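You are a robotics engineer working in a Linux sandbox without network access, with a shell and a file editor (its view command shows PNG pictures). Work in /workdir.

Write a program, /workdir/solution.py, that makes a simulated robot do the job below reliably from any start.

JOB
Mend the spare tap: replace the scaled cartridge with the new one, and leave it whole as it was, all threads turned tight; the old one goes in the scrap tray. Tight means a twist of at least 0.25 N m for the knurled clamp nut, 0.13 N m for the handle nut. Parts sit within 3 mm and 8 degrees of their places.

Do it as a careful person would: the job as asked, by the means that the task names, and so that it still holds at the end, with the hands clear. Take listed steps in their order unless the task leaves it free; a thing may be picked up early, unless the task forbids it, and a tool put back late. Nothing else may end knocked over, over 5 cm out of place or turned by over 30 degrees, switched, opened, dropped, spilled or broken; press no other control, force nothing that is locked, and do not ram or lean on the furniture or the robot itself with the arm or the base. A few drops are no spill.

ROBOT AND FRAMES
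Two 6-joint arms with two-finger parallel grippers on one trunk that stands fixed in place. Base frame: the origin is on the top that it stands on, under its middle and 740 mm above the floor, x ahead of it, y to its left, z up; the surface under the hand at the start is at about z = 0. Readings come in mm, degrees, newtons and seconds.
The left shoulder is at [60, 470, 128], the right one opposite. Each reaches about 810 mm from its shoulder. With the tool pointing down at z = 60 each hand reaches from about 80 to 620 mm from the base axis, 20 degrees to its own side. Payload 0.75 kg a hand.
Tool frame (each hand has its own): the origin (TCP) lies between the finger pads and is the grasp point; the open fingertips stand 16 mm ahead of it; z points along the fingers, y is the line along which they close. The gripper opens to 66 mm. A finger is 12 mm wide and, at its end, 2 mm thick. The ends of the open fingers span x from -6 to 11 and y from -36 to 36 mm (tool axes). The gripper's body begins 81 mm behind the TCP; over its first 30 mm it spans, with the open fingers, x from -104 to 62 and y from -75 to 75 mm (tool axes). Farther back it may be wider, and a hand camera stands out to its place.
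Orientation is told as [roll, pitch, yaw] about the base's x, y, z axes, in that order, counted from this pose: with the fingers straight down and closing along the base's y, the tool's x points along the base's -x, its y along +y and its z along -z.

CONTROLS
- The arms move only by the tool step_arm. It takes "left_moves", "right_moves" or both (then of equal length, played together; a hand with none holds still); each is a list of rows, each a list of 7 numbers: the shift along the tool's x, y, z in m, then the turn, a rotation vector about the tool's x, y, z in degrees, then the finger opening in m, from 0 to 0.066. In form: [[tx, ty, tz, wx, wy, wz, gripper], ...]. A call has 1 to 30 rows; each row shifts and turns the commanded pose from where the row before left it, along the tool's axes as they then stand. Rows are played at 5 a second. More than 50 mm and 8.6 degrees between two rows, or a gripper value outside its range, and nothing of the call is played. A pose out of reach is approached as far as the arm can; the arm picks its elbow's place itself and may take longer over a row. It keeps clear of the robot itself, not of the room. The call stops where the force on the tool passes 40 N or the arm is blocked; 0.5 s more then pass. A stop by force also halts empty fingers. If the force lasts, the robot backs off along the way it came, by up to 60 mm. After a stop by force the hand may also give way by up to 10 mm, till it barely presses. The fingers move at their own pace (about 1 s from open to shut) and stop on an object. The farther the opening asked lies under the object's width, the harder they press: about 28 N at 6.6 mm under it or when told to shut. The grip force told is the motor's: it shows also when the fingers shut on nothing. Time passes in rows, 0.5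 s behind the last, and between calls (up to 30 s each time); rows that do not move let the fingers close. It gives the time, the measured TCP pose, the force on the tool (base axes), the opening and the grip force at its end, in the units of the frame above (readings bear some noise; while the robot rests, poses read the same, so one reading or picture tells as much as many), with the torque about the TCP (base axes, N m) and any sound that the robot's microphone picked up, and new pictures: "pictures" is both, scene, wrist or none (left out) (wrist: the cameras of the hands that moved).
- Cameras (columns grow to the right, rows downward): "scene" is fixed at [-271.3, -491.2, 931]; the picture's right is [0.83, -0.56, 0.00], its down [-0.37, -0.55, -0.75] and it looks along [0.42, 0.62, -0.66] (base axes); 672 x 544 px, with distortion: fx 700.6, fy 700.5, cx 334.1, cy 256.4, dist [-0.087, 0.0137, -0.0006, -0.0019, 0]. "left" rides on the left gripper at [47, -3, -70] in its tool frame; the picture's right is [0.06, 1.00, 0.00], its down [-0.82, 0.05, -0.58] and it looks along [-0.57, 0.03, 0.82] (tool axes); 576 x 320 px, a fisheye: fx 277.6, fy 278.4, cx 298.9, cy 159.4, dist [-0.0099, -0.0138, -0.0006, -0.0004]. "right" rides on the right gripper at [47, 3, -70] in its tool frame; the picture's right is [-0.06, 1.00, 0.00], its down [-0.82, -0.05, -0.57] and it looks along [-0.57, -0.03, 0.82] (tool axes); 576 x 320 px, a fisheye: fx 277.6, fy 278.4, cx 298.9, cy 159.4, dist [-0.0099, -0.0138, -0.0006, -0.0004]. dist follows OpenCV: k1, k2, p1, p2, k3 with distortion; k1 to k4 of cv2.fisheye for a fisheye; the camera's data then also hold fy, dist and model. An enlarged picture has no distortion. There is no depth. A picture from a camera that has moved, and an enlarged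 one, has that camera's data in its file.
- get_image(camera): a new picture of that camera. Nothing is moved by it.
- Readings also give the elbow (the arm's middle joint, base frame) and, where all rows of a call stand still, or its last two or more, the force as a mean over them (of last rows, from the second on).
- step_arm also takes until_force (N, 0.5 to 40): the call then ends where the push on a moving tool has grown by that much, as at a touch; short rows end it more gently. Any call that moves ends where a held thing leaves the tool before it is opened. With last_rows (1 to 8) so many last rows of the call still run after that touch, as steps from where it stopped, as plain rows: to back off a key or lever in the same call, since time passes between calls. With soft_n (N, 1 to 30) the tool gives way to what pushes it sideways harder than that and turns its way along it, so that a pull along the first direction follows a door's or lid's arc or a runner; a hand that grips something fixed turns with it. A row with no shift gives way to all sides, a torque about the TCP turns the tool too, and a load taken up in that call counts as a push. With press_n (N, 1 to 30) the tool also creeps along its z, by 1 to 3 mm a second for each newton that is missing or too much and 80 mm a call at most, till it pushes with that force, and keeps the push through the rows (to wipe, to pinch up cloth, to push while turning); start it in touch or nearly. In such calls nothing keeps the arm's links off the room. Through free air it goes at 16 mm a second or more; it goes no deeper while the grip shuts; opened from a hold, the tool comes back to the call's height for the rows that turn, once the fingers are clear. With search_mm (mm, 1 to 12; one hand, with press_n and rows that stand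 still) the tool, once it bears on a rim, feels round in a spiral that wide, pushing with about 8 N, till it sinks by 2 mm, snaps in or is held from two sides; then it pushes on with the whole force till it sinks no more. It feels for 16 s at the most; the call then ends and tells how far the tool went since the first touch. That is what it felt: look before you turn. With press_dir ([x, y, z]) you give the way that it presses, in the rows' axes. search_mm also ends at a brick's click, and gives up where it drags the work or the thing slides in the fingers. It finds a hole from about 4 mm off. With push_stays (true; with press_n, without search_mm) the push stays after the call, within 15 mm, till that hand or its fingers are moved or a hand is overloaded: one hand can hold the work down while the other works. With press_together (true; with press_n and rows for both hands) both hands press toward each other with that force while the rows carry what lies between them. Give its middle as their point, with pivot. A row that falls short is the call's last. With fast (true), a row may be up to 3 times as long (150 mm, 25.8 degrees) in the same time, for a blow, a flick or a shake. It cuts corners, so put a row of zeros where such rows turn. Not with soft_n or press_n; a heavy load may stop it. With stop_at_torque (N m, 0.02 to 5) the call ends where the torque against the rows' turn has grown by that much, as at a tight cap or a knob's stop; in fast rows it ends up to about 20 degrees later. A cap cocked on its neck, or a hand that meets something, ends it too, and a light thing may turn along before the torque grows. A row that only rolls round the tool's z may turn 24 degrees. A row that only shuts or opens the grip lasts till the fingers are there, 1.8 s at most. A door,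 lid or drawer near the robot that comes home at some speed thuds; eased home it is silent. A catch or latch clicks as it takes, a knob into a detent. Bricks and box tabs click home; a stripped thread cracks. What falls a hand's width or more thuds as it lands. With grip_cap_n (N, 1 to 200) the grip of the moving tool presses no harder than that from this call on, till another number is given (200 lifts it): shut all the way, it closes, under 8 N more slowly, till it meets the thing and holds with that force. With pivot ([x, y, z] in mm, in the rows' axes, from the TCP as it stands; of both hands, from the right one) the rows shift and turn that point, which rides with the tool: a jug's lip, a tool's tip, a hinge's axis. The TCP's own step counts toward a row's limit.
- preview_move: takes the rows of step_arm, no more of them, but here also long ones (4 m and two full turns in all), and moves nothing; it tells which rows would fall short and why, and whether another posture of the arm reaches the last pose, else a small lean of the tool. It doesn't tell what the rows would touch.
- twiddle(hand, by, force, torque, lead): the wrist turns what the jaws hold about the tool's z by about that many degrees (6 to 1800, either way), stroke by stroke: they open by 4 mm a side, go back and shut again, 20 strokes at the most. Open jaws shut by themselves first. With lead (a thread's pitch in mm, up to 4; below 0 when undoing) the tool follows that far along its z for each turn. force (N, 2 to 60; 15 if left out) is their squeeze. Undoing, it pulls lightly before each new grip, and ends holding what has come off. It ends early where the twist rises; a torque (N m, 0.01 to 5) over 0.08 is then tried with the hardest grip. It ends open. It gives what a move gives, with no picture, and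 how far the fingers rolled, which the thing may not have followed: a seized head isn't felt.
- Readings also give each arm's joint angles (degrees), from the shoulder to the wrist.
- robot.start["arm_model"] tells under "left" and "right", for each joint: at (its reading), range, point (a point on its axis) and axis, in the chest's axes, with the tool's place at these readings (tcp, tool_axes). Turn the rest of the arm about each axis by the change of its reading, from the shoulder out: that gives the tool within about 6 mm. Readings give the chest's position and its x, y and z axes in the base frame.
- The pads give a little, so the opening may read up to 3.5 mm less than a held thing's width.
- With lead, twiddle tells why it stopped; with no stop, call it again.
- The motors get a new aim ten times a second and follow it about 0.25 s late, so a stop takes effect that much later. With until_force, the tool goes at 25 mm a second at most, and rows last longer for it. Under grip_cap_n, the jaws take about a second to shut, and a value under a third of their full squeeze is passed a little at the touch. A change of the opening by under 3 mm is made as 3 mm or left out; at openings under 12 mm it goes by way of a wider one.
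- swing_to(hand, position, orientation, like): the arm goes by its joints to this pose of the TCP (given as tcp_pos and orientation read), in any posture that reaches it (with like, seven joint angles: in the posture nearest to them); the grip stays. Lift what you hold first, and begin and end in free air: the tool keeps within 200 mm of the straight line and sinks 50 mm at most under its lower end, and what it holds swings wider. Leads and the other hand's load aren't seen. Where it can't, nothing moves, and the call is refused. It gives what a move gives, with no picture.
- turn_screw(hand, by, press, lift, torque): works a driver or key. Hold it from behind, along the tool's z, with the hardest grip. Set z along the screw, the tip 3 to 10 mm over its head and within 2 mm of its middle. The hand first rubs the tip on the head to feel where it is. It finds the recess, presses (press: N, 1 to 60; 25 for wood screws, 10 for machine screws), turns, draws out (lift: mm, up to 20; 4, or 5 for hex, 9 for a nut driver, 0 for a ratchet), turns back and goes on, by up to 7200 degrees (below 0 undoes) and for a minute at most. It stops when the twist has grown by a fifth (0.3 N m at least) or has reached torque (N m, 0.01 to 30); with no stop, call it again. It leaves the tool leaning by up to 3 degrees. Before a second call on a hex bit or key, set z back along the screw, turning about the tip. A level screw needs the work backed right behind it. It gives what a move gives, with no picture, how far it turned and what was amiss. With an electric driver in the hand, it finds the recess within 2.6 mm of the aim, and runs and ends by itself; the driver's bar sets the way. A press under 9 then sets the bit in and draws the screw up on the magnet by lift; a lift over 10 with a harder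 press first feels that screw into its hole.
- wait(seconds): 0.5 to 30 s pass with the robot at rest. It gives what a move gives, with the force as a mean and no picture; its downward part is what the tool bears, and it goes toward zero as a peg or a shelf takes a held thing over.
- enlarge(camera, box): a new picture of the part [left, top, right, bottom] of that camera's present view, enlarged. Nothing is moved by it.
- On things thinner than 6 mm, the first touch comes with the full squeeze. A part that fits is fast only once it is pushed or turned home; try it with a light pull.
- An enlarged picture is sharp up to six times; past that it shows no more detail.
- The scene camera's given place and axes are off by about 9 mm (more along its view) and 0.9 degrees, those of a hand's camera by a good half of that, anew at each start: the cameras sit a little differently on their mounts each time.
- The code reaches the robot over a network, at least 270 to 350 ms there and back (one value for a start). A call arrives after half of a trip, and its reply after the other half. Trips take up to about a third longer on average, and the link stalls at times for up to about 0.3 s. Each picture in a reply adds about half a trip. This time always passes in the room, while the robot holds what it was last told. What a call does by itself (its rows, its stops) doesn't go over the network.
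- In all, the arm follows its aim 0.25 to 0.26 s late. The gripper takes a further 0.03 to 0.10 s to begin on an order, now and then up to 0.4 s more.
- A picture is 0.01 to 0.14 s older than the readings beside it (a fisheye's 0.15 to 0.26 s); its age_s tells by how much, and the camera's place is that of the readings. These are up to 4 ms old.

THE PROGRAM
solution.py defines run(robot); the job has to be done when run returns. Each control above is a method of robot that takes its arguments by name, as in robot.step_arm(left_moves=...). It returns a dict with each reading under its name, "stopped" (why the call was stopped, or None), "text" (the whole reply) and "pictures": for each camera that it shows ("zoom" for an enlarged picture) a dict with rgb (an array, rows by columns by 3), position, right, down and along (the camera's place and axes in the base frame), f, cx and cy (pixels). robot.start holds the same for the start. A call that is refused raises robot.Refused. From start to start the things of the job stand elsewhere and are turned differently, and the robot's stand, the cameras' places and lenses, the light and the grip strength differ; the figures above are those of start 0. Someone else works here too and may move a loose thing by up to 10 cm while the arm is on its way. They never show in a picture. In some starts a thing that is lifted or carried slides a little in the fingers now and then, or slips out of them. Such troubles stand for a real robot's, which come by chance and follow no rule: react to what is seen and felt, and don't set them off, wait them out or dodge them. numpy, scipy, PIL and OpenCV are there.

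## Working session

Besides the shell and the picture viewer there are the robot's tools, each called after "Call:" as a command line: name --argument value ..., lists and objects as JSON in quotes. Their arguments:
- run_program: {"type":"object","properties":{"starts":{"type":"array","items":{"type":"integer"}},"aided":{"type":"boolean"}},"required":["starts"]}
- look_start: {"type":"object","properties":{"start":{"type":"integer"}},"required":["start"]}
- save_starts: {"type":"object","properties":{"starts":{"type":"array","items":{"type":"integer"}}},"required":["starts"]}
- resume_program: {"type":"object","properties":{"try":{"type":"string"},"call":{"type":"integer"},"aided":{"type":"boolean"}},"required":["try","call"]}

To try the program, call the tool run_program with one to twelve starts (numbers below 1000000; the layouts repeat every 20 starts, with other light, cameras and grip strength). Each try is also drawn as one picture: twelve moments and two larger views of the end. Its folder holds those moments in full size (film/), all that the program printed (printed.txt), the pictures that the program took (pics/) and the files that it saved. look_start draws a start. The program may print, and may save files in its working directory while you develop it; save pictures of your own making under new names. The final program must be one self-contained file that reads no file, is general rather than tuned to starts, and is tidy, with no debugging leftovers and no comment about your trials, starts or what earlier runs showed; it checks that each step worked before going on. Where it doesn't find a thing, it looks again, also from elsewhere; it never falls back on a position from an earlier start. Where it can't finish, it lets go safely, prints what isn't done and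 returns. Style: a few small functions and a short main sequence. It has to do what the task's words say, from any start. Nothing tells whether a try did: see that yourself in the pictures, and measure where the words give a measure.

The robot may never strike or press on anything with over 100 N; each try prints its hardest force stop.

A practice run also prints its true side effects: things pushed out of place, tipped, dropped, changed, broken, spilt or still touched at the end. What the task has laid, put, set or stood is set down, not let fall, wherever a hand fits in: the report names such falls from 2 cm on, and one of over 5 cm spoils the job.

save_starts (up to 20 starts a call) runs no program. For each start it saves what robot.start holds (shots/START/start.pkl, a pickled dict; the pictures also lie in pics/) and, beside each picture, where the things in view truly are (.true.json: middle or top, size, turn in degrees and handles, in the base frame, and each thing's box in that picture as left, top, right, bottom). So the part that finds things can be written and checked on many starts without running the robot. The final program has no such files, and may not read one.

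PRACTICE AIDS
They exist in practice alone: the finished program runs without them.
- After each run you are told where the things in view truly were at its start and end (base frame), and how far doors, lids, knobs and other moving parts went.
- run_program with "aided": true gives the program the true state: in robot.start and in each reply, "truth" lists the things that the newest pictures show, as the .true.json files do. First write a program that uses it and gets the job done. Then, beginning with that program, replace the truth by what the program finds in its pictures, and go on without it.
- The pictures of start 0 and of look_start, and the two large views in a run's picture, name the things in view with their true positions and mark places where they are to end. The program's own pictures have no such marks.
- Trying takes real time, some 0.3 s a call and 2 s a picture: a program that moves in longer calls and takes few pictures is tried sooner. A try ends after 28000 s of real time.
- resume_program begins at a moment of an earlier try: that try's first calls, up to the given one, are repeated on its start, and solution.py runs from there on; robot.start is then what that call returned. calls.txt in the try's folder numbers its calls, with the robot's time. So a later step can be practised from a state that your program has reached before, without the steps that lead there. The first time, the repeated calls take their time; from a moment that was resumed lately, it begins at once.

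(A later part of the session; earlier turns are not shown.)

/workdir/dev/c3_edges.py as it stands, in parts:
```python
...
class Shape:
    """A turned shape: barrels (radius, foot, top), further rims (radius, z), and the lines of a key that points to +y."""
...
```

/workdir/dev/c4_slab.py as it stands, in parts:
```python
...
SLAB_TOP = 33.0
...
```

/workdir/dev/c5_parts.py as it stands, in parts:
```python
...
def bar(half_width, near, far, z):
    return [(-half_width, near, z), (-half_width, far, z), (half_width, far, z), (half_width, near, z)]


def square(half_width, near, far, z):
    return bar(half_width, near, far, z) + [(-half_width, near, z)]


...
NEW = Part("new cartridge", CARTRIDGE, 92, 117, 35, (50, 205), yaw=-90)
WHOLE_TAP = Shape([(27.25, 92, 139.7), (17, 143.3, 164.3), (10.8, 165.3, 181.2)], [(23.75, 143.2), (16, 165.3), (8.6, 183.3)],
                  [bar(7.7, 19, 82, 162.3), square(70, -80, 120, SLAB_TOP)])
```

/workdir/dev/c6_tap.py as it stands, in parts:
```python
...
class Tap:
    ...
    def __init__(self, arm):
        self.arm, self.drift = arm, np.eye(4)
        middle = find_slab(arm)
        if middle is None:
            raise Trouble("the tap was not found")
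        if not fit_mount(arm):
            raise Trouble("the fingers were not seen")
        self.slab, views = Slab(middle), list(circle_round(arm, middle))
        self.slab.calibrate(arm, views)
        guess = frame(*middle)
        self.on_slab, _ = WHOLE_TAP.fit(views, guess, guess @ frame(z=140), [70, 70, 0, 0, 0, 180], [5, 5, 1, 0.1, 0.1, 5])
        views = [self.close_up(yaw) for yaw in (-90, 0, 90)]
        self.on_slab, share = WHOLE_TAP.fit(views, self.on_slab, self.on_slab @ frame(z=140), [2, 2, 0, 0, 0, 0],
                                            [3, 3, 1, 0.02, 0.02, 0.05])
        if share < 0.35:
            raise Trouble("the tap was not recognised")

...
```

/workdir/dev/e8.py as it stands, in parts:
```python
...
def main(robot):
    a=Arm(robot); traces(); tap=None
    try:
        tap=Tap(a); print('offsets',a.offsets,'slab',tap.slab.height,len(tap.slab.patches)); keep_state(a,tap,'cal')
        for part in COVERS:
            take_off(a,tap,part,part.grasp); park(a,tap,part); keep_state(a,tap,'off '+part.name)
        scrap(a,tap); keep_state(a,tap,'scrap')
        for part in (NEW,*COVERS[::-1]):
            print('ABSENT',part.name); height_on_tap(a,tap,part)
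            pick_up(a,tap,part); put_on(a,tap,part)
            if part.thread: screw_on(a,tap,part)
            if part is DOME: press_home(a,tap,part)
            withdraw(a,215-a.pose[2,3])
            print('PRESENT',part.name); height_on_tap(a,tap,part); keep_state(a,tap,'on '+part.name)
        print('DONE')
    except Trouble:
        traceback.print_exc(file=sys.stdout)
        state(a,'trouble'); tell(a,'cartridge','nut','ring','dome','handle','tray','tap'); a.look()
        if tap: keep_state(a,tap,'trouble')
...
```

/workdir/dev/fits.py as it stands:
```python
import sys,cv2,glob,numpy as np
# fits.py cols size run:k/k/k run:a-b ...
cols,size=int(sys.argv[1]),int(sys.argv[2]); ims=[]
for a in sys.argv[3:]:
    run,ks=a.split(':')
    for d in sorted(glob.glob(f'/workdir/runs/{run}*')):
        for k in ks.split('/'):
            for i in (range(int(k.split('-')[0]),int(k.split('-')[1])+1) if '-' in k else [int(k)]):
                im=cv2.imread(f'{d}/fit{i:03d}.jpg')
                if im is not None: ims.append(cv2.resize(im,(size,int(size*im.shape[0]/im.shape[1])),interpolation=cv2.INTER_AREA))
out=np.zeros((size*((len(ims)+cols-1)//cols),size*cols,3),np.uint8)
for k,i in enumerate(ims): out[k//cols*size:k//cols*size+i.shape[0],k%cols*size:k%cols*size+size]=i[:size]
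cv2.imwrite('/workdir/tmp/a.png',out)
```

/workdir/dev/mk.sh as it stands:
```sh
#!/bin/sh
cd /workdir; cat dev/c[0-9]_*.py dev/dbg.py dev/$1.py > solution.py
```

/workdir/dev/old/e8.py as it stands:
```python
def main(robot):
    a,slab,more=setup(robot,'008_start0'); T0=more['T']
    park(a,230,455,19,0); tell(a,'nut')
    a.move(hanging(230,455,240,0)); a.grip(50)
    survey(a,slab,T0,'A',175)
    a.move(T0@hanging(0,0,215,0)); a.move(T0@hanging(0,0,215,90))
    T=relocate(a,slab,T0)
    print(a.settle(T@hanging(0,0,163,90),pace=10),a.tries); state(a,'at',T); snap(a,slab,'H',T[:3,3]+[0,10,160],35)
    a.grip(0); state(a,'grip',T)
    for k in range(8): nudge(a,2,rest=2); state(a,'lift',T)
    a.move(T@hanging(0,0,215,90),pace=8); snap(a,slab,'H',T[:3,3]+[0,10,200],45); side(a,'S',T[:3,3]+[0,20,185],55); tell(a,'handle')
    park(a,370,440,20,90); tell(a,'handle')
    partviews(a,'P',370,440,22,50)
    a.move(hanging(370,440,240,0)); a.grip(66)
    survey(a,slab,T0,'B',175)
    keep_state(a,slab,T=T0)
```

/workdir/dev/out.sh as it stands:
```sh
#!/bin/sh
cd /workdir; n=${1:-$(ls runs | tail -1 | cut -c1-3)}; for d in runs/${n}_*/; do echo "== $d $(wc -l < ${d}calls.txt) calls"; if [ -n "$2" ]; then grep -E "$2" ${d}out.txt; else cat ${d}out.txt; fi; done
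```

View /workdir/tmp/a.png

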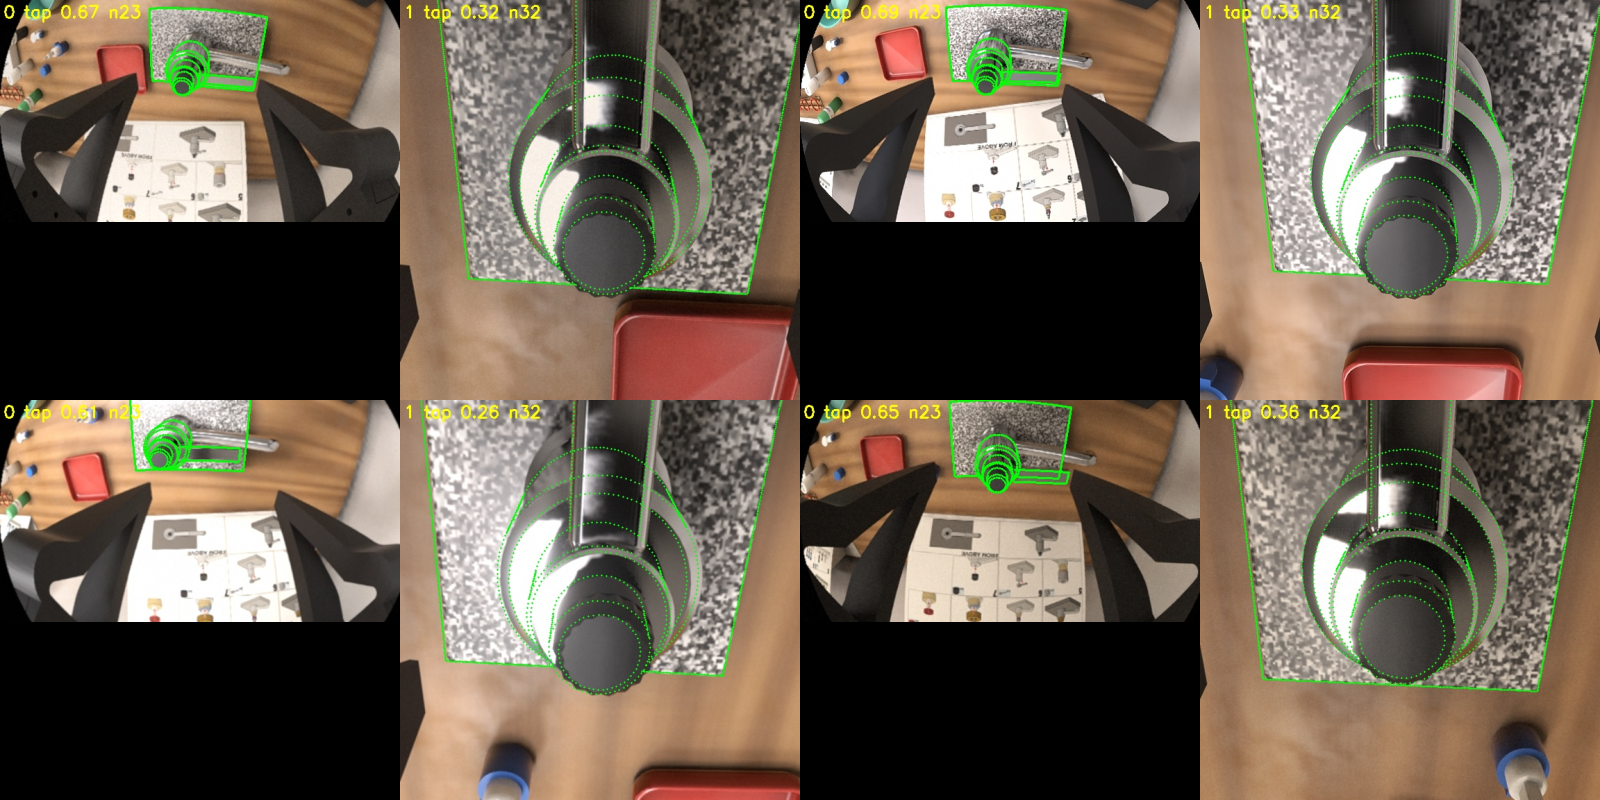

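```bash
cd /workdir && sed -n '9,400p' runs/029_start8/out.txt | grep -v -E "sight ->|close_on ->|inspect|^  File|^    [a-z~^]*[ ^~]*$" | cut -c1-130 | head -120
```

```text
STATE cal call 32
    roll -300.9 True Mz 0.02 F [ 2.9 -2.9  0.4] w 66.1 g 0.0 j7 -159.1
    roll 320.0 True Mz -0.01 F [-1.4  1.4 -5.6] w 20.7 g 32.5 j7 159.9
    roll -319.8 True Mz 0.02 F [-0.2  0.3 -1.5] w 31.9 g 0.0 j7 -159.2
    roll 320.0 True Mz -0.01 F [ 0.9 -0.8 -4.1] w 20.7 g 31.7 j7 159.9
    roll -319.6 True Mz -0.03 F [ 0.9 -1.5 -2.9] w 31.6 g 0.1 j7 -159.3
    roll 320.0 True Mz -0.02 F [ 0.8  0.8 -0.7] w 20.7 g 32.3 j7 159.4
    roll -319.2 True Mz 0.01 F [ 1.1 -0.5  1.8] w 31.6 g 0.1 j7 -159.3
    roll 320.0 True Mz -0.03 F [ 2.  -2.4  0.3] w 20.4 g 32.4 j7 159.5
 loosen -> True n 77 t 170
take_off -> None n 78 t 172
   fit 2 handle nut off [-0.14  0.08  1.08  0.02 -0.36  0.  ] share 0.35
 sink -> -0.07 n 89 t 190
set_down -> None n 93 t 196
STATE off handle nut call 93
 loosen -> True n 108 t 221
take_off -> None n 109 t 224
   fit 3 handle off [ 0.2   0.56  0.96  0.11  5.96 -0.18] share 0.74
 sink -> -1.66 n 119 t 240
set_down -> None n 123 t 247
STATE off handle call 123
  # 136 step_arm ['heard: pop']
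 loosen -> True n 138 t 272
take_off -> None n 139 t 276
   fit 4 dome cover off [ 0.19  0.52  0.22  0.21 -0.12  0.  ] share 0.91
 sink -> -1.83 n 148 t 291
set_down -> None n 152 t 297
STATE off dome cover call 152
 loosen -> True n 167 t 322
take_off -> None n 168 t 326
   fit 5 stop ring off [ 0.02  0.47  1.8   0.05 -0.9   0.  ] share 0.58
 sink -> -1.56 n 177 t 341
set_down -> None n 181 t 347
STATE off stop ring call 181
    roll -300.7 True Mz 0.03 F [-1.2  1.8 -0.8] w 65.8 g 0.2 j7 -158.9
    roll 320.0 True Mz -0.01 F [ 3.8 -5.7 -0.8] w 46.2 g 32.0 j7 160.6
    roll -320.4 True Mz 0.00 F [ 1.6 -2.3 -1.6] w 57.1 g 0.1 j7 -159.3
    roll 320.0 True Mz -0.06 F [-1.4  2.9  0.7] w 47.3 g 31.7 j7 160.0
    roll -319.7 True Mz -0.02 F [ 1.  -2.1 -0.5] w 57.4 g 0.1 j7 -159.4
    roll 320.0 True Mz 0.00 F [ 1.8 -2.3 -5. ] w 47.3 g 32.3 j7 159.4
    roll -319.6 True Mz 0.04 F [0.6 0.  0. ] w 57.4 g 0.2 j7 -159.3
    roll 320.0 True Mz 0.02 F [-0.9  1.3 -0.8] w 46.2 g 31.8 j7 159.7
 loosen -> True n 225 t 435
take_off -> None n 226 t 439
   fit 6 clamp nut off [ 0.18  0.55  1.68 -0.06  2.61 -0.  ] share 0.94
 sink -> -0.69 n 236 t 456
set_down -> None n 240 t 462
STATE off clamp nut call 240
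 tray_middle -> [313.8  -27.62] n 243 t 470
find_tray -> [313.8  -27.62   4.     0.     0.     0.  ] n 243 t 470
 loosen -> True n 267 t 504
take_off -> None n 268 t 508
tray_middle -> [313.16 -24.45] n 271 t 512
   fit 7 old cartridge off [ 0.59  0.52 -0.43  0.23 -1.89  0.5 ] share 0.68
 sink -> 0.36 n 285 t 532
set_down -> None n 289 t 539
STATE scrap call 289
ABSENT new cartridge
  fit 8 new cartridge off [-0.02 -0.04 -4.63  0.02 -0.02  0.  ] share 0.27
height_on_tap new cartridge -> None n 294 t 550
   fit 9 new cartridge off [ 6.75 -3.81 -0.04 -0.   -0.   53.14] share 0.19
   fit 10 new cartridge off [  6.62  -1.77   0.5   -0.01   0.01 170.61] share 0.76
   fit 11 new cartridge off [ 0.83  1.23  0.4  -0.08 -0.14 -1.32] share 0.55
  lug_side -> 0 n 306 t 584
   fit 12 new cartridge off [ 0.33 -0.25 -0.12 -0.13 -0.01 -0.02] share 0.56
 locate new cartridge -> [347.1   82.4    0.78   0.18  -0.33 169.27] n 309 t 595
pick_up new cartridge -> None n 320 t 612
   fit 13 new cartridge off [-0.    0.52  1.6  -0.08 -0.1  -0.15] share 0.58
   fit 14 new cartridge off [-0.04  0.06  0.04  0.24 -0.04  0.06] share 0.54
 sink -> 0.37 n 349 t 656
put_on new cartridge -> None n 351 t 658
PRESENT new cartridge
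  fit 15 new cartridge off [-0.48 -0.27 -0.56  0.85  0.2   0.  ] share 0.48
height_on_tap new cartridge -> 1.44 n 356 t 670
STATE on new cartridge call 356
ABSENT clamp nut
  fit 16 clamp nut off [ 0.02  0.02 -0.05 -0.1   0.06 -0.  ] share 0.25
height_on_tap clamp nut -> None n 359 t 673
   fit 17 clamp nut off [-0.29 -0.19  0.53  0.07  0.04  0.  ] share 0.91
 locate clamp nut -> [323.2  536.99  -0.33  -0.72   0.16 -88.97] n 363 t 682
pick_up clamp nut -> None n 378 t 704
   fit 18 clamp nut off [ 0.08  0.57  0.94 -0.12 -0.37 -0.  ] share 0.88
   fit 19 clamp nut off [ 0.    0.02  0.03 -0.05  0.01 -0.  ] share 0.87
 sink -> -0.14 n 402 t 739
put_on clamp nut -> None n 404 t 742
    roll 19.5 True Mz -0.07 F [ 1.6 -1.  -1.7] w 61.0 g 0.1 j7 160.3
 screw_on RAISES Refused('the rows must be a list of 1 to 30 entries') n 417
Traceback (most recent call last):
Refused: the rows must be a list of 1 to 30 entries
cpu 50.800367529
```

```bash
cd /workdir && python3 - <<'EOF'
def sub(path, old, new):
    s=open(path).read(); assert s.count(old)==1,(path,old,s.count(old)); open(path,'w').write(s.replace(old,new))
sub('dev/c7_hand.py','pace=11','pace=12')
s=open('dev/c5_parts.py').read(); s=s[:s.index('WHOLE_TAP =')]+'''WHOLE_TAP = Shape([(27.25, 92, 139.7), (17, 143.3, 164.3), (10.8, 165.3, 181.2)], [(23.75, 143.2), (16, 165.3), (8.6, 183.3)],
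                  [bar(7.7, 19, 82, 162.3)])
TAP_ON_SLAB = Shape(WHOLE_TAP.barrels, WHOLE_TAP.rims, WHOLE_TAP.key + [square(70, -80, 120, SLAB_TOP)])
'''
open('dev/c5_parts.py','w').write(s)
sub('dev/c6_tap.py','self.on_slab, _ = WHOLE_TAP.fit','self.on_slab, _ = TAP_ON_SLAB.fit')
sub('dev/e8.py','except Trouble:','except (Trouble,robot.Refused):')
EOF
sh dev/mk.sh e8
```

```text
(no output)
```

Call:
run_program --starts '[3,11,14,18]' --aided true

```text
start 3: the program ran to its end; ended at 1179 s after 670 calls; force stops 0; side effects: none; picture: runs/030_start3/film.png
truly, at the start (base frame, mm): new cartridge middle [224.0, -13.0, 41.0], turned -42.0 degrees; tap handle middle [270.0, 187.0, 154.0], turned -180.0 degrees; dome cover middle [270.0, 152.0, 117.0], turned 180.0 degrees; handle nut middle [270.0, 153.0, 174.0], turned -180.0 degrees; scrap top [361.0, -62.0, 4.0], turned -88.0 degrees; spare tap body middle [270.0, 193.0, 58.0], turned 180.0 degrees; sediment cartridge middle [305.0, -332.0, 50.0], turned -90.0 degrees; water filter base middle [270.0, -568.0, 34.0], turned -90.0 degrees; carbon cartridge middle [205.0, -332.0, 50.0], turned -90.0 degrees; housing seal middle [405.0, -477.0, 19.0], turned -90.0 degrees; mineral cartridge middle [405.0, -332.0, 50.0], turned -90.0 degrees; leaflet middle [549.0, 255.0, 133.0], turned -86.0 degrees; housing seal middle [405.0, -567.0, 19.0], turned -90.0 degrees; seal rest middle [405.0, -567.0, 8.0], turned -90.0 degrees; housing seal middle [405.0, -658.0, 19.0], turned -90.0 degrees; leaflet middle [576.0, -567.0, 133.0], turned -90.0 degrees
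truly, at the end (base frame, mm): new cartridge middle [270.0, 154.0, 132.0], turned -179.0 degrees; tap handle middle [270.0, 187.0, 153.0], turned -179.0 degrees; dome cover middle [270.0, 152.0, 117.0], turned -180.0 degrees; scaled cartridge middle [355.0, -49.0, 45.0], turned 180.0 degrees; scrap top [361.0, -62.0, 4.0], turned -88.0 degrees; spare tap body middle [270.0, 193.0, 58.0], turned -180.0 degrees; sediment cartridge middle [305.0, -332.0, 50.0], turned -90.0 degrees; water filter base middle [270.0, -568.0, 34.0], turned -90.0 degrees; carbon cartridge middle [205.0, -332.0, 50.0], turned -90.0 degrees; housing seal middle [405.0, -477.0, 19.0], turned -90.0 degrees; mineral cartridge middle [405.0, -332.0, 50.0], turned -90.0 degrees; housing seal middle [405.0, -567.0, 19.0], turned -90.0 degrees; seal rest middle [405.0, -567.0, 8.0], turned -90.0 degrees; housing seal middle [405.0, -658.0, 19.0], turned -90.0 degrees; leaflet middle [576.0, -567.0, 133.0], turned -90.0 degrees; flow knob middle [325.0, -253.0, 13.0], turned -90.0 degrees

start 11: the program ran to its end; ended at 1516 s after 902 calls; force stops 0; side effects: none; picture: runs/030_start11/film.png
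truly, at the start (base frame, mm): new cartridge middle [317.0, -165.0, 41.0], turned -58.0 degrees; tap handle middle [320.0, 187.0, 154.0], turned -180.0 degrees; dome cover middle [320.0, 152.0, 117.0], turned 180.0 degrees; handle nut middle [320.0, 153.0, 174.0], turned -180.0 degrees; scrap top [377.0, -1.0, 4.0], turned -89.0 degrees; spare tap body middle [320.0, 193.0, 58.0], turned 180.0 degrees; carbon cartridge middle [255.0, -332.0, 50.0], turned -90.0 degrees; sediment cartridge middle [355.0, -332.0, 50.0], turned -90.0 degrees; water filter base middle [320.0, -568.0, 34.0], turned -90.0 degrees; housing seal middle [455.0, -477.0, 19.0], turned -90.0 degrees; mineral cartridge middle [455.0, -332.0, 50.0], turned -90.0 degrees; housing seal middle [455.0, -567.0, 19.0], turned -90.0 degrees; seal rest middle [455.0, -567.0, 8.0], turned -90.0 degrees; inlet elbow middle [275.0, -244.0, 18.0], turned -90.0 degrees; flow knob middle [375.0, -253.0, 13.0], turned -90.0 degrees; scrap tray middle [377.0, -1.0, 11.0], turned -89.0 degrees
truly, at the end (base frame, mm): tap handle middle [320.0, 187.0, 154.0], turned 179.0 degrees; dome cover middle [320.0, 152.0, 117.0], turned -180.0 degrees; handle nut middle [320.0, 152.0, 174.0], turned -36.0 degrees; scaled cartridge middle [375.0, 5.0, 45.0], turned -175.0 degrees; scrap top [378.0, -1.0, 4.0], turned -89.0 degrees; spare tap body middle [320.0, 193.0, 58.0], turned 180.0 degrees; scrap tray middle [378.0, -1.0, 11.0], turned -89.0 degrees; carbon cartridge middle [255.0, -332.0, 50.0], turned -90.0 degrees; sediment cartridge middle [355.0, -332.0, 50.0], turned -90.0 degrees; water filter base middle [320.0, -568.0, 34.0], turned -90.0 degrees; leaflet middle [610.0, 75.0, 133.0], turned -85.0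 degrees; housing seal middle [455.0, -477.0, 19.0], turned -90.0 degrees; mineral cartridge middle [455.0, -332.0, 50.0], turned -90.0 degrees; housing seal middle [455.0, -567.0, 19.0], turned -90.0 degrees; seal rest middle [455.0, -567.0, 8.0], turned -90.0 degrees; inlet elbow middle [275.0, -244.0, 18.0], turned -90.0 degrees

start 14: the program ran to its end; ended at 1120 s after 636 calls; force stops 0; side effects: tp cover is still touched; picture: runs/030_start14/film.png
truly, at the start (base frame, mm): new cartridge middle [148.0, 34.0, 41.0], turned 169.0 degrees; tap handle middle [270.0, 237.0, 154.0], turned -180.0 degrees; dome cover middle [270.0, 202.0, 117.0], turned 180.0 degrees; handle nut middle [270.0, 203.0, 174.0], turned -180.0 degrees; scrap top [285.0, 8.0, 4.0], turned -88.0 degrees; water filter base middle [270.0, -518.0, 34.0], turned -90.0 degrees; housing seal middle [405.0, -427.0, 19.0], turned -90.0 degrees; housing seal middle [405.0, -517.0, 19.0], turned -90.0 degrees; sediment cartridge middle [305.0, -282.0, 50.0], turned -90.0 degrees; seal rest middle [405.0, -517.0, 8.0], turned -90.0 degrees; carbon cartridge middle [205.0, -282.0, 50.0], turned -90.0 degrees; mineral cartridge middle [405.0, -282.0, 50.0], turned -90.0 degrees; housing seal middle [405.0, -607.0, 19.0], turned -90.0 degrees; leaflet middle [576.0, -517.0, 133.0], turned -90.0 degrees; leaflet middle [505.0, 258.0, 133.0], turned -80.0 degrees; spare tap body middle [270.0, 243.0, 58.0], turned 180.0 degrees
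truly, at the end (base frame, mm): new cartridge middle [270.0, 205.0, 132.0], turned 180.0 degrees; stop ring middle [270.0, 203.0, 132.0], turned 180.0 degrees; tap handle middle [365.0, 457.0, 10.0], turned 90.0 degrees; knurled clamp nut middle [270.0, 202.0, 116.0], turned -27.0 degrees; dome cover middle [270.0, 202.0, 118.0], turned 180.0 degrees; handle nut middle [267.0, 528.0, 9.0], turned -90.0 degrees; scaled cartridge middle [282.0, 16.0, 45.0], turned 177.0 degrees; scrap top [285.0, 8.0, 4.0], turned -88.0 degrees; spare tap body middle [270.0, 243.0, 58.0], turned 180.0 degrees; scrap tray middle [285.0, 8.0, 11.0], turned -88.0 degrees; leaflet middle [527.0, 256.0, 133.0], turned -86.0 degrees; water filter base middle [270.0, -518.0, 34.0], turned -90.0 degrees; housing seal middle [405.0, -427.0, 19.0], turned -90.0 degrees; housing seal middle [405.0, -517.0, 19.0], turned -90.0 degrees; sediment cartridge middle [305.0, -282.0, 50.0], turned -90.0 degrees; seal rest middle [405.0, -517.0, 8.0], turned -90.0 degrees

start 18: the program ran to its end; ended at 1612 s after 955 calls; force stops 0; side effects: none; picture: runs/030_start18/film.png
truly, at the start (base frame, mm): new cartridge middle [101.0, 46.0, 41.0], turned 108.0 degrees; tap handle middle [270.0, 187.0, 154.0], turned -180.0 degrees; dome cover middle [270.0, 152.0, 117.0], turned 180.0 degrees; handle nut middle [270.0, 153.0, 174.0], turned -180.0 degrees; scrap top [323.0, -38.0, 4.0], turned -68.0 degrees; leaflet middle [503.0, 278.0, 133.0], turned -80.0 degrees; spare tap body middle [270.0, 193.0, 58.0], turned 180.0 degrees; sediment cartridge middle [305.0, -332.0, 50.0], turned -90.0 degrees; water filter base middle [270.0, -568.0, 34.0], turned -90.0 degrees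; carbon cartridge middle [205.0, -332.0, 50.0], turned -90.0 degrees; mineral cartridge middle [405.0, -332.0, 50.0], turned -90.0 degrees; housing seal middle [405.0, -477.0, 19.0], turned -90.0 degrees; housing seal middle [405.0, -567.0, 19.0], turned -90.0 degrees; seal rest middle [405.0, -567.0, 8.0], turned -90.0 degrees; leaflet middle [576.0, -567.0, 133.0], turned -90.0 degrees; housing seal middle [405.0, -658.0, 19.0], turned -90.0 degrees
truly, at the end (base frame, mm): tap handle middle [272.0, 187.0, 154.0], turned 177.0 degrees; dome cover middle [270.0, 152.0, 117.0], turned -179.0 degrees; handle nut middle [270.0, 152.0, 174.0], turned -17.0 degrees; scaled cartridge middle [326.0, -37.0, 45.0], turned 178.0 degrees; scrap top [323.0, -39.0, 4.0], turned -68.0 degrees; spare tap body middle [270.0, 193.0, 58.0], turned 180.0 degrees; scrap tray middle [323.0, -39.0, 11.0], turned -68.0 degrees; sediment cartridge middle [305.0, -332.0, 50.0], turned -90.0 degrees; leaflet middle [529.0, 279.0, 133.0], turned -86.0 degrees; water filter base middle [270.0, -568.0, 34.0], turned -90.0 degrees; carbon cartridge middle [205.0, -332.0, 50.0], turned -90.0 degrees; mineral cartridge middle [405.0, -332.0, 50.0], turned -90.0 degrees; housing seal middle [405.0, -477.0, 19.0], turned -90.0 degrees; housing seal middle [405.0, -567.0, 19.0], turned -90.0 degrees; seal rest middle [405.0, -567.0, 8.0], turned -90.0 degrees; leaflet middle [576.0, -567.0, 133.0], turned -90.0 degrees
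```

```bash
cd /workdir; sh dev/out.sh 030 "RAISES|#|DONE|Trouble:|^offsets|cpu|height_on" | cut -c1-170
```

```text
== runs/030_start11/ 902 calls
offsets [ 0.    0.04  0.2   1.29 -1.31  0.11] slab 32.92568636468067 660
  # 133 step_arm ['heard: pop']
height_on_tap new cartridge -> None n 324 t 599
height_on_tap new cartridge -> 0.74 n 428 t 773
height_on_tap clamp nut -> None n 431 t 776
  # 531 step_arm ['stopped in row 13 (left hand): the torque grew by the amount asked; the commanded pose is now the measured one']
height_on_tap clamp nut -> 1.04 n 546 t 980
height_on_tap stop ring -> None n 549 t 982
height_on_tap stop ring -> 0.17 n 601 t 1060
height_on_tap dome cover -> 6.47 n 604 t 1063
  # 692 step_arm ['heard: snap']
height_on_tap dome cover -> 0.79 n 697 t 1194
height_on_tap handle -> None n 700 t 1197
height_on_tap handle -> 2.26 n 746 t 1268
height_on_tap handle nut -> None n 749 t 1271
  # 850 step_arm ['stopped in row 14 (left hand): the torque grew by the amount asked; the commanded pose is now the measured one']
  # 880 step_arm ['stopped in row 2 (left hand): the torque grew by the amount asked; the commanded pose is now the measured one']
height_on_tap handle nut -> 0.17 n 902 t 1514
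DONE
cpu 77.286137664
== runs/030_start14/ 636 calls
offsets [ 0.   -0.09  0.15 -0.46  0.15 -2.15] slab 33.60829770375696 622
  # 130 step_arm ['heard: pop']
height_on_tap new cartridge -> None n 299 t 557
height_on_tap new cartridge -> None n 396 t 718
height_on_tap clamp nut -> None n 399 t 721
  # 492 step_arm ['stopped in row 14 (left hand): the torque grew by the amount asked; the commanded pose is now the measured one']
height_on_tap clamp nut -> 1.22 n 518 t 934
height_on_tap stop ring -> None n 521 t 937
height_on_tap stop ring -> 0.37 n 573 t 1013
height_on_tap dome cover -> 6.56 n 576 t 1016
 put_on RAISES Trouble('the dome cover does not go on') n 634
<run_path>.Trouble: the dome cover does not go on
cpu 66.502050705
== runs/030_start18/ 955 calls
offsets [ 0.    0.23 -0.22  0.58  0.79 -2.16] slab 32.87167357982223 647
  # 125 step_arm ['heard: pop']
height_on_tap new cartridge -> None n 292 t 560
height_on_tap new cartridge -> 0.88 n 377 t 711
height_on_tap clamp nut -> None n 380 t 715
  # 465 step_arm ['stopped in row 14 (left hand): the torque grew by the amount asked; the commanded pose is now the measured one']
  # 497 step_arm ['stopped in row 3 (left hand): the torque grew by the amount asked; the commanded pose is now the measured one']
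height_on_tap clamp nut -> 0.92 n 514 t 951
height_on_tap stop ring -> None n 517 t 954
height_on_tap stop ring -> -0.18 n 576 t 1041
height_on_tap dome cover -> 2.31 n 579 t 1044
  # 668 step_arm ['heard: snap']
height_on_tap dome cover -> 0.48 n 673 t 1177
height_on_tap handle -> None n 676 t 1180
height_on_tap handle -> 3.58 n 736 t 1273
height_on_tap handle nut -> None n 739 t 1276
  # 818 step_arm ['stopped in row 12 (left hand): the torque grew by the amount asked; the commanded pose is now the measured one']
  # 852 step_arm ['stopped in row 2 (left hand): the torque grew by the amount asked; the commanded pose is now the measured one']
  # 885 step_arm ['stopped in row 2 (left hand): the torque grew by the amount asked; the commanded pose is now the measured one']
  # 914 step_arm ['stopped in row 2 (left hand): the torque grew by the amount asked; the commanded pose is now the measured one']
  # 944 step_arm ['stopped in row 2 (left hand): the torque grew by the amount asked; the commanded pose is now the measured one']
height_on_tap handle nut -> -0.28 n 955 t 1610
DONE
cpu 81.094820442
== runs/030_start3/ 670 calls
offsets [ 0.    0.31 -0.01  0.09  2.44 -1.34] slab 32.91253136445798 490
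  # 128 step_arm ['heard: pop']
height_on_tap new cartridge -> None n 281 t 539
height_on_tap new cartridge -> 2.02 n 344 t 659
height_on_tap clamp nut -> None n 347 t 662
  # 441 step_arm ['stopped in row 13 (left hand): the torque grew by the amount asked; the commanded pose is now the measured one']
height_on_tap clamp nut -> None n 465 t 874
height_on_tap stop ring -> None n 468 t 877
height_on_tap stop ring -> -0.06 n 512 t 944
height_on_tap dome cover -> None n 515 t 947
  # 588 step_arm ['heard: snap']
height_on_tap dome cover -> 0.57 n 593 t 1058
height_on_tap handle -> None n 596 t 1060
height_on_tap handle -> 0.90 n 647 t 1140
height_on_tap handle nut -> None n 650 t 1143
  locate RAISES Trouble('the handle nut was not found') n 668
 pick_up RAISES Trouble('the handle nut was not found') n 668
<run_path>.Trouble: the handle nut was not found
cpu 65.803593541
```

```bash
cd /workdir; sed -n '/STATE on handle call/,$p' runs/030_start3/out.txt | grep -v -E "^  File|^    [a-z~^]*[ ^~]*$" | cut -c1-150 | head -50; grep -B3 "STATE off handle nut" runs/030_start3/out.txt;  sed -n '/ABSENT dome/,$p' runs/030_start14/out.txt | grep -v -E "^  File|^    [a-z~^]*[ ^~]*$" | cut -c1-150 | head -42
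```

```text
STATE on handle call 647
ABSENT handle nut
 sight -> [262.79 152.54  -0.74  -0.03   0.04  -0.32] n 649 t 1143
  fit 35 handle nut off [ 0.03 -0.    5.18 -0.01  0.12 -0.  ] share 0.14
height_on_tap handle nut -> None n 650 t 1143
   fit 36 handle nut off [-0.8  -0.98 -0.35  0.01 -0.01 -0.  ] share 0.33
   fit 37 handle nut off [ -1.9  -15.82  -0.01   0.    -0.    -0.  ] share 0.35
   fit 38 handle nut off [  6.08 -16.28   0.01  -0.    -0.    -0.  ] share 0.27
   fit 39 handle nut off [  9.7  -17.54   0.06  -0.    -0.     0.  ] share 0.28
  locate RAISES Trouble('the handle nut was not found') n 668
 pick_up RAISES Trouble('the handle nut was not found') n 668
Traceback (most recent call last):
<run_path>.Trouble: the handle nut was not found
trouble n 668 p [153.23  92.41 297.9 ] tilt [ -0.22 -14.8 ] yaw -50.3 F [ 2.  -7.6  5.3] M [ 0.16  0.11 -0.02] w 66.0 dz -1.46
   truth {'name': 'new cartridge', 'centre': [270.0, 154.0, 132.0], 'yaw': -179.0, 'tilt': 0, 'foot_top_z': [92.0, 173.0]}
   truth {'name': 'tap handle', 'centre': [270.0, 187.0, 153.0], 'yaw': -179.0, 'tilt': 3, 'foot_top_z': [139.0, 166.0]}
   truth {'name': 'dome cover', 'centre': [270.0, 152.0, 117.0], 'yaw': -180.0, 'tilt': 0, 'foot_top_z': [92.0, 143.0]}
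   truth {'name': 'scaled cartridge', 'centre': [355.0, -49.0, 45.0], 'yaw': 180.0, 'tilt': 0, 'foot_top_z': [4.0, 85.0]}
   truth {'name': 'spare tap body', 'centre': [270.0, 193.0, 58.0], 'yaw': -180.0, 'tilt': 0, 'foot_top_z': [0.0, 116.0]}
   truth {'name': 'sediment cartridge', 'centre': [305.0, -332.0, 50.0], 'yaw': -90.0, 'tilt': 0, 'foot_top_z': [0.0, 100.0]}
   truth {'name': 'carbon cartridge', 'centre': [205.0, -332.0, 50.0], 'yaw': -90.0, 'tilt': 0, 'foot_top_z': [0.0, 100.0]}
   truth {'name': 'mineral cartridge', 'centre': [405.0, -332.0, 50.0], 'yaw': -90.0, 'tilt': 0, 'foot_top_z': [0.0, 100.0]}
STATE trouble call 670
cpu 65.803593541
 inspect handle nut -> None n 83 t 183
 sink -> 3.51 n 88 t 190
set_down -> None n 92 t 197
STATE off handle nut call 92
ABSENT dome cover
 sight -> [269.27 204.03  -0.2    0.04  -0.02  -0.05] n 575 t 1016
  fit 28 dome cover off [ 0.   -0.02  4.56 -0.39  0.22  0.  ] share 0.38
height_on_tap dome cover -> 6.56 n 576 t 1016
   fit 29 dome cover off [-0.35 -0.21  0.64 -0.09  0.06  0.  ] share 0.91
 locate dome cover -> [386.25 532.06   0.53   0.19  -0.16 -90.03] n 580 t 1025
 close_on -> None n 597 t 1048
pick_up dome cover -> None n 598 t 1050
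   fit 30 dome cover off [-0.63  0.36  1.73 -0.19  0.36  0.  ] share 0.90
 inspect dome cover -> None n 601 t 1057
 sight -> [269.38 204.1   -0.1   -0.03   0.04  -0.  ] n 602 t 1057
   fit 31 dome cover off [-0.    0.02 -0.   -0.05  0.01 -0.  ] share 0.87
 inspect dome cover -> None n 608 t 1065
 sight -> [269.51 203.96  -0.16  -0.01   0.03  -0.04] n 609 t 1065
 sink -> 8.14 n 627 t 1092
 stir 1 -> None n 628 t 1096
 sink -> 8.13 n 629 t 1097
 stir 1.50 -> None n 630 t 1101
 sink -> 7.93 n 630 t 1101
 stir 2 -> None n 631 t 1106
 sink -> 7.73 n 631 t 1106
 stir 2.50 -> None n 632 t 1110
 sink -> 7.73 n 632 t 1110
 stir 3 -> None n 633 t 1114
 sink -> 7.63 n 633 t 1114
 stir 3 -> None n 634 t 1118
 put_on RAISES Trouble('the dome cover does not go on') n 634
Traceback (most recent call last):
<run_path>.Trouble: the dome cover does not go on
trouble n 634 p [269.73 201.66 143.19] tilt [-0.76  0.35] yaw 90.3 F [-0.8 -0.6 14.8] M [0.27 0.2  0.03] w 53.0 dz 5.02
   truth {'name': 'new cartridge', 'centre': [270.0, 205.0, 132.0], 'yaw': 180.0, 'tilt': 0, 'foot_top_z': [92.0, 173.0]}
   truth {'name': 'stop ring', 'centre': [270.0, 203.0, 132.0], 'yaw': 180.0, 'tilt': 0, 'foot_top_z': [127.0, 137.0]}
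   truth {'name': 'tap handle', 'centre': [365.0, 457.0, 10.0], 'yaw': 90.0, 'tilt': 3, 'foot_top_z': [-4.0, 24.0]}
   truth {'name': 'knurled clamp nut', 'centre': [270.0, 202.0, 116.0], 'yaw': -27.0, 'tilt': 0, 'foot_top_z': [106.0, 127.0]}
   truth {'name': 'dome cover', 'centre': [270.0, 202.0, 118.0], 'yaw': -180.0, 'tilt': 1, 'foot_top_z': [93.0, 144.0]}
   truth {'name': 'handle nut', 'centre': [267.0, 528.0, 9.0], 'yaw': -90.0, 'tilt': 0, 'foot_top_z': [0.0, 18.0]}
   truth {'name': 'scaled cartridge', 'centre': [282.0, 16.0, 45.0], 'yaw': 177.0, 'tilt': 0, 'foot_top_z': [4.0, 85.0]}
   truth {'name': 'spare tap body', 'centre': [270.0, 243.0, 58.0], 'yaw': 180.0, 'tilt': 0, 'foot_top_z': [0.0, 116.0]}
   truth {'name': 'scrap tray', 'centre': [285.0, 8.0, 11.0], 'yaw': -88.0, 'tilt': 0, 'foot_top_z': [0.0, 22.0]}
```

```bash
cd /workdir && for s in 18 11 14 3; do echo == $s; sed -n '/ABSENT clamp/,$p' runs/030_start$s/out.txt | grep -E "roll|tighten" | awk '/roll -0.8/{printf "%s(%s,%s) ", $5, $NF, $(NF-2); next} {print}' | cut -c1-420 | grep -v -E "roll [0-9]"; done
```

```text
== 18
    roll -320.0 True Mz 0.05 F [ 2.5 -4.7  4.4] w 47.7 g 16.8 j7 -156.7
    roll -320.0 True Mz 0.06 F [0.5 0.9 2. ] w 46.2 g 15.5 j7 -156.9
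    roll -320.0 True Mz 0.08 F [ 0.6 -0.9  0. ] w 47.5 g 16.7 j7 -157.6
    roll -320.0 False Mz -0.06 F [ 0.2 -0.4  1.9] w 46.6 g 16.6 j7 19.3
0.06(19.3,27.8) 0.06(18.3,27.1) 0.10(17.8,27.6) 0.12(17.0,27.6) 0.08(16.3,27.6) 0.10(15.6,27.2) 0.14(14.9,27.8) 0.13(14.3,27.0) 0.14(13.2,27.0) 0.15(12.6,27.1) 0.12(12.0,26.9) 0.17(11.1,26.8) 0.21(10.2,26.6) 0.17(9.4,27.1) 0.21(9.0,27.0) 0.20(8.1,26.8) 0.24(7.5,26.6) 0.27(6.8,26.5) 0.24(6.0,26.3) 0.28(5.3,26.8)  tighten clamp nut -> False n 486 t 912
    roll -320.0 False Mz -0.26 F [ 2.6 -1.8 -0.3] w 46.2 g 16.8 j7 154.8
-0.09(155.5,27.9) 0.05(155.5,27.4) 0.14(155.5,27.4) 0.27(155.3,27.7) 0.32(154.8,27.7) 0.28(154.2,27.9) 0.32(153.5,27.8) 0.44(152.9,28.2) 0.42(152.6,27.7) 0.45(151.9,27.9)  tighten clamp nut -> True n 508 t 943
    roll -320.0 True Mz 0.03 F [ 5.2 -5.5 -0.7] w 21.0 g 15.8 j7 -156.8
    roll -320.0 True Mz 0.03 F [ 0.2 -2.4  2.5] w 21.0 g 16.3 j7 -157.6
    roll -320.0 True Mz 0.06 F [ 1.3 -0.4  0.2] w 21.2 g 16.8 j7 -156.9
    roll -320.0 False Mz -0.11 F [ 0.9 -0.2  1.5] w 21.2 g 16.2 j7 34.4
0.06(34.6,28.3) 0.07(34.1,27.6) 0.13(33.2,27.6) 0.10(32.5,27.3) 0.15(31.7,27.2) 0.14(31.0,27.3) 0.14(30.3,27.5) 0.11(29.5,26.8) 0.10(28.7,27.1) 0.11(27.9,27.0) 0.09(27.3,27.5) 0.13(26.1,27.3) 0.18(25.5,26.7) 0.17(24.9,27.1) 0.14(23.9,27.0) 0.15(23.3,27.6) 0.14(22.7,26.8) 0.22(21.7,27.5) 0.12(20.8,26.9) 0.17(20.3,27.5)  tighten handle nut -> False n 839 t 1456
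    roll -320.0 False Mz -0.10 F [ 0.4 -0.8  1.2] w 21.1 g 15.4 j7 159.7
-0.04(159.9,26.9) 0.13(159.8,27.6) 0.10(159.1,27.6) 0.15(158.3,26.3) 0.14(157.6,27.4) 0.15(156.8,26.8) 0.15(155.9,27.4) 0.15(155.2,27.2) 0.14(154.3,27.3) 0.18(153.8,27.4) 0.13(152.7,27.0) 0.16(152.2,27.2) 0.14(151.3,27.6) 0.17(150.4,27.4) 0.21(149.6,27.5) 0.18(149.0,27.4) 0.18(148.2,26.8) 0.23(147.5,27.5) 0.20(146.8,27.0) 0.17(146.0,26.5)  tighten handle nut -> False n 873 t 1502
    roll -320.0 False Mz -0.17 F [ 0.4 -1.5  1.6] w 21.5 g 16.7 j7 160.1
-0.01(160.5,27.2) 0.12(160.5,27.6) 0.15(160.2,27.7) 0.18(159.5,27.4) 0.26(158.6,26.7) 0.21(157.8,27.1) 0.21(157.0,27.3) 0.17(156.2,27.0) 0.16(155.1,27.5) 0.19(154.2,27.3) 0.17(153.1,26.9) 0.16(152.6,27.2) 0.18(151.8,27.6) 0.15(150.6,27.6) 0.17(149.9,27.1) 0.11(149.3,26.9) 0.15(148.3,27.1) 0.18(147.9,27.0) 0.10(146.6,27.3) 0.20(146.1,27.1)  tighten handle nut -> False n 906 t 1545
    roll -320.0 False Mz -0.10 F [ 0.3 -1.4  2.8] w 21.6 g 16.6 j7 160.0
0.02(160.4,27.1) 0.09(160.4,27.0) 0.21(160.2,27.5) 0.19(159.6,27.8) 0.22(158.6,27.2) 0.23(158.1,27.0) 0.25(157.1,27.2) 0.20(156.4,27.3) 0.19(155.6,27.4) 0.21(154.6,27.2) 0.21(153.8,28.0) 0.21(153.3,27.5) 0.19(152.2,27.5) 0.19(151.3,27.0) 0.22(150.3,27.1) 0.17(149.9,26.7) 0.20(148.9,26.8) 0.15(147.5,27.0) 0.09(146.7,26.8) 0.15(146.3,27.5)  tighten handle nut -> False n 935 t 1584
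    roll -320.0 False Mz -0.16 F [ 1.3 -1.3  0.9] w 21.5 g 17.2 j7 159.8
0.10(160.2,27.7) 0.12(160.1,27.5) 0.22(159.9,27.3) 0.29(159.4,28.0)  tighten handle nut -> True n 949 t 1602
== 11
    roll -320.0 True Mz 0.04 F [-0.5 -1.3  4.4] w 47.2 g 18.2 j7 -160.0
    roll -320.0 True Mz 0.05 F [ 0.6 -0.3  3.7] w 47.6 g 17.4 j7 -159.5
    roll -320.0 True Mz 0.10 F [ 1.1 -1.9  9.2] w 46.4 g 16.9 j7 -159.2
    roll -320.0 False Mz -0.11 F [-1.5  1.9  0.1] w 47.2 g 16.7 j7 31.5
0.04(31.9,29.1) 0.17(31.8,29.0) 0.24(31.7,29.6) 0.32(31.6,29.4) 0.36(30.9,28.8) 0.39(30.4,28.9) 0.44(30.0,29.6) 0.48(29.3,29.4)  tighten clamp nut -> True n 540 t 968
    roll -320.0 True Mz 0.04 F [ 4.2 -3.9  3.5] w 21.2 g 16.5 j7 -159.9
    roll -320.0 True Mz 0.06 F [-0.6  1.   6.5] w 21.2 g 15.6 j7 -160.1
    roll -320.0 True Mz 0.04 F [ 2.8 -3.4  0.4] w 21.2 g 17.5 j7 -160.0
    roll -320.0 False Mz -0.08 F [0.6 0.  2.2] w 21.2 g 16.7 j7 18.6
0.02(18.7,29.5) 0.11(18.2,29.2) 0.04(17.6,29.3) 0.11(16.5,29.2) 0.09(16.1,29.0) 0.11(15.1,28.3) 0.11(14.5,29.2) 0.12(13.6,29.2) 0.13(12.8,28.9) 0.13(12.1,29.1) 0.16(11.4,28.7) 0.09(10.7,29.3) 0.13(9.9,29.6) 0.11(9.2,29.7) 0.14(8.3,29.3) 0.12(7.4,29.2) 0.14(6.6,29.2) 0.15(6.0,29.1) 0.15(4.9,29.2) 0.12(4.4,29.0)  tighten handle nut -> False n 871 t 1472
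    roll -320.0 False Mz -0.19 F [-0.4 -0.1  0.1] w 20.8 g 16.5 j7 157.2
0.01(158.1,29.6) 0.13(157.9,29.6) 0.21(157.4,28.8) 0.21(157.0,29.4) 0.20(156.1,29.2) 0.23(155.3,28.9) 0.24(154.7,29.3) 0.22(154.0,28.8) 0.24(153.0,29.7) 0.22(152.5,29.0) 0.23(151.5,29.2) 0.22(151.1,29.0) 0.27(150.2,29.2) 0.26(149.3,29.3) 0.29(148.6,29.2)  tighten handle nut -> True n 896 t 1507
== 14
    roll -320.0 True Mz 0.05 F [ 0.8 -0.5  2.4] w 47.8 g 16.4 j7 -157.6
    roll -320.0 True Mz 0.10 F [ 2.  -3.5 -0.9] w 46.3 g 16.8 j7 -157.1
    roll -320.0 True Mz 0.08 F [-2.2  1.6  2.5] w 47.5 g 15.9 j7 -157.2
    roll -320.0 False Mz -0.09 F [ 1.7 -2.3  2. ] w 46.3 g 15.3 j7 8.0
0.02(8.4,32.6) 0.14(8.3,32.2) 0.16(7.6,31.8) 0.14(7.0,32.4) 0.15(5.9,32.9) 0.16(5.4,32.9) 0.21(4.5,32.4) 0.17(4.0,33.0) 0.18(3.3,32.8) 0.22(2.7,32.2) 0.30(1.9,32.3) 0.27(1.1,32.3) 0.27(0.7,32.6) 0.30(0.2,33.2) 0.36(-0.5,32.3) 0.35(-1.0,32.9) 0.40(-1.8,32.9) 0.41(-2.7,32.4) 0.47(-3.3,32.7)  tighten clamp nut -> True n 512 t 922
== 3
    roll -320.0 True Mz 0.04 F [ 0.5 -1.4  2.9] w 47.5 g 17.9 j7 -157.7
    roll -320.0 True Mz 0.04 F [-2.1  1.7  0.4] w 47.1 g 16.0 j7 -158.5
    roll -320.0 True Mz 0.01 F [-0.5  1.8 -0.4] w 46.4 g 16.3 j7 -158.1
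    roll -320.0 False Mz -0.11 F [ 1.4 -1.   1.6] w 47.7 g 16.7 j7 19.7
0.01(20.2,29.0) 0.12(20.1,28.5) 0.14(19.4,28.6) 0.13(18.9,28.9) 0.18(17.7,28.0) 0.17(17.2,28.8) 0.20(16.4,28.8) 0.23(15.6,29.0) 0.26(15.3,28.6) 0.27(14.3,28.5) 0.26(13.9,28.5) 0.31(13.0,28.2) 0.34(12.4,28.4) 0.32(11.9,28.5) 0.41(11.2,28.9) 0.38(10.5,28.4) 0.46(10.0,27.9)  tighten clamp nut -> True n 459 t 862
```

```bash
cd /workdir && grep -h "fit.*handle nut" runs/030*/out.txt | cut -c1-100; rm -f tmp/a.png; python3 dev/fits.py 4 400 030_start3:2/36 030_start11:2 030_start14:2 030_start18:2 029_start8:2 028:0-1
```

```text
   fit 2 handle nut off [ 0.81  0.26  0.53 -0.05  0.82  0.  ] share 0.53
  fit 37 handle nut off [ 0.   -0.01 -1.97 -0.03  0.08 -0.  ] share 0.20
   fit 38 handle nut off [-0.48  0.18 -0.12  0.    0.01  0.  ] share 0.45
   fit 39 handle nut off [ 0.87  0.32  0.32 -0.09  0.22  0.  ] share 0.53
   fit 40 handle nut off [ 0.35  0.13 -0.76 -0.01 -0.52  0.  ] share 0.55
  fit 41 handle nut off [ 0.01 -0.07 -1.83 -0.25  0.12 -0.  ] share 0.44
   fit 2 handle nut off [ 0.13  0.3   0.72 -0.05  0.62  0.  ] share 0.48
   fit 2 handle nut off [ 0.39  0.29  1.27 -0.11  1.56  0.  ] share 0.52
  fit 37 handle nut off [ 0.02  0.01 -0.03 -0.07  0.05 -0.  ] share 0.10
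   fit 38 handle nut off [-0.6   0.43 -0.26  0.    0.02 -0.  ] share 0.45
   fit 39 handle nut off [ 0.82  0.28 -1.71 -0.12  0.14 -0.  ] share 0.52
   fit 40 handle nut off [ 0.03  0.09 -0.07 -0.04 -0.11  0.  ] share 0.54
  fit 41 handle nut off [-0.07 -0.12 -2.28 -0.18 -0.16 -0.  ] share 0.40
   fit 2 handle nut off [ 1.17  0.25 -3.08 -0.06 -9.97 -0.  ] share 0.34
  fit 35 handle nut off [ 0.03 -0.    5.18 -0.01  0.12 -0.  ] share 0.14
   fit 36 handle nut off [-0.8  -0.98 -0.35  0.01 -0.01 -0.  ] share 0.33
   fit 37 handle nut off [ -1.9  -15.82  -0.01   0.    -0.    -0.  ] share 0.35
   fit 38 handle nut off [  6.08 -16.28   0.01  -0.    -0.    -0.  ] share 0.27
   fit 39 handle nut off [  9.7  -17.54   0.06  -0.    -0.     0.  ] share 0.28
```

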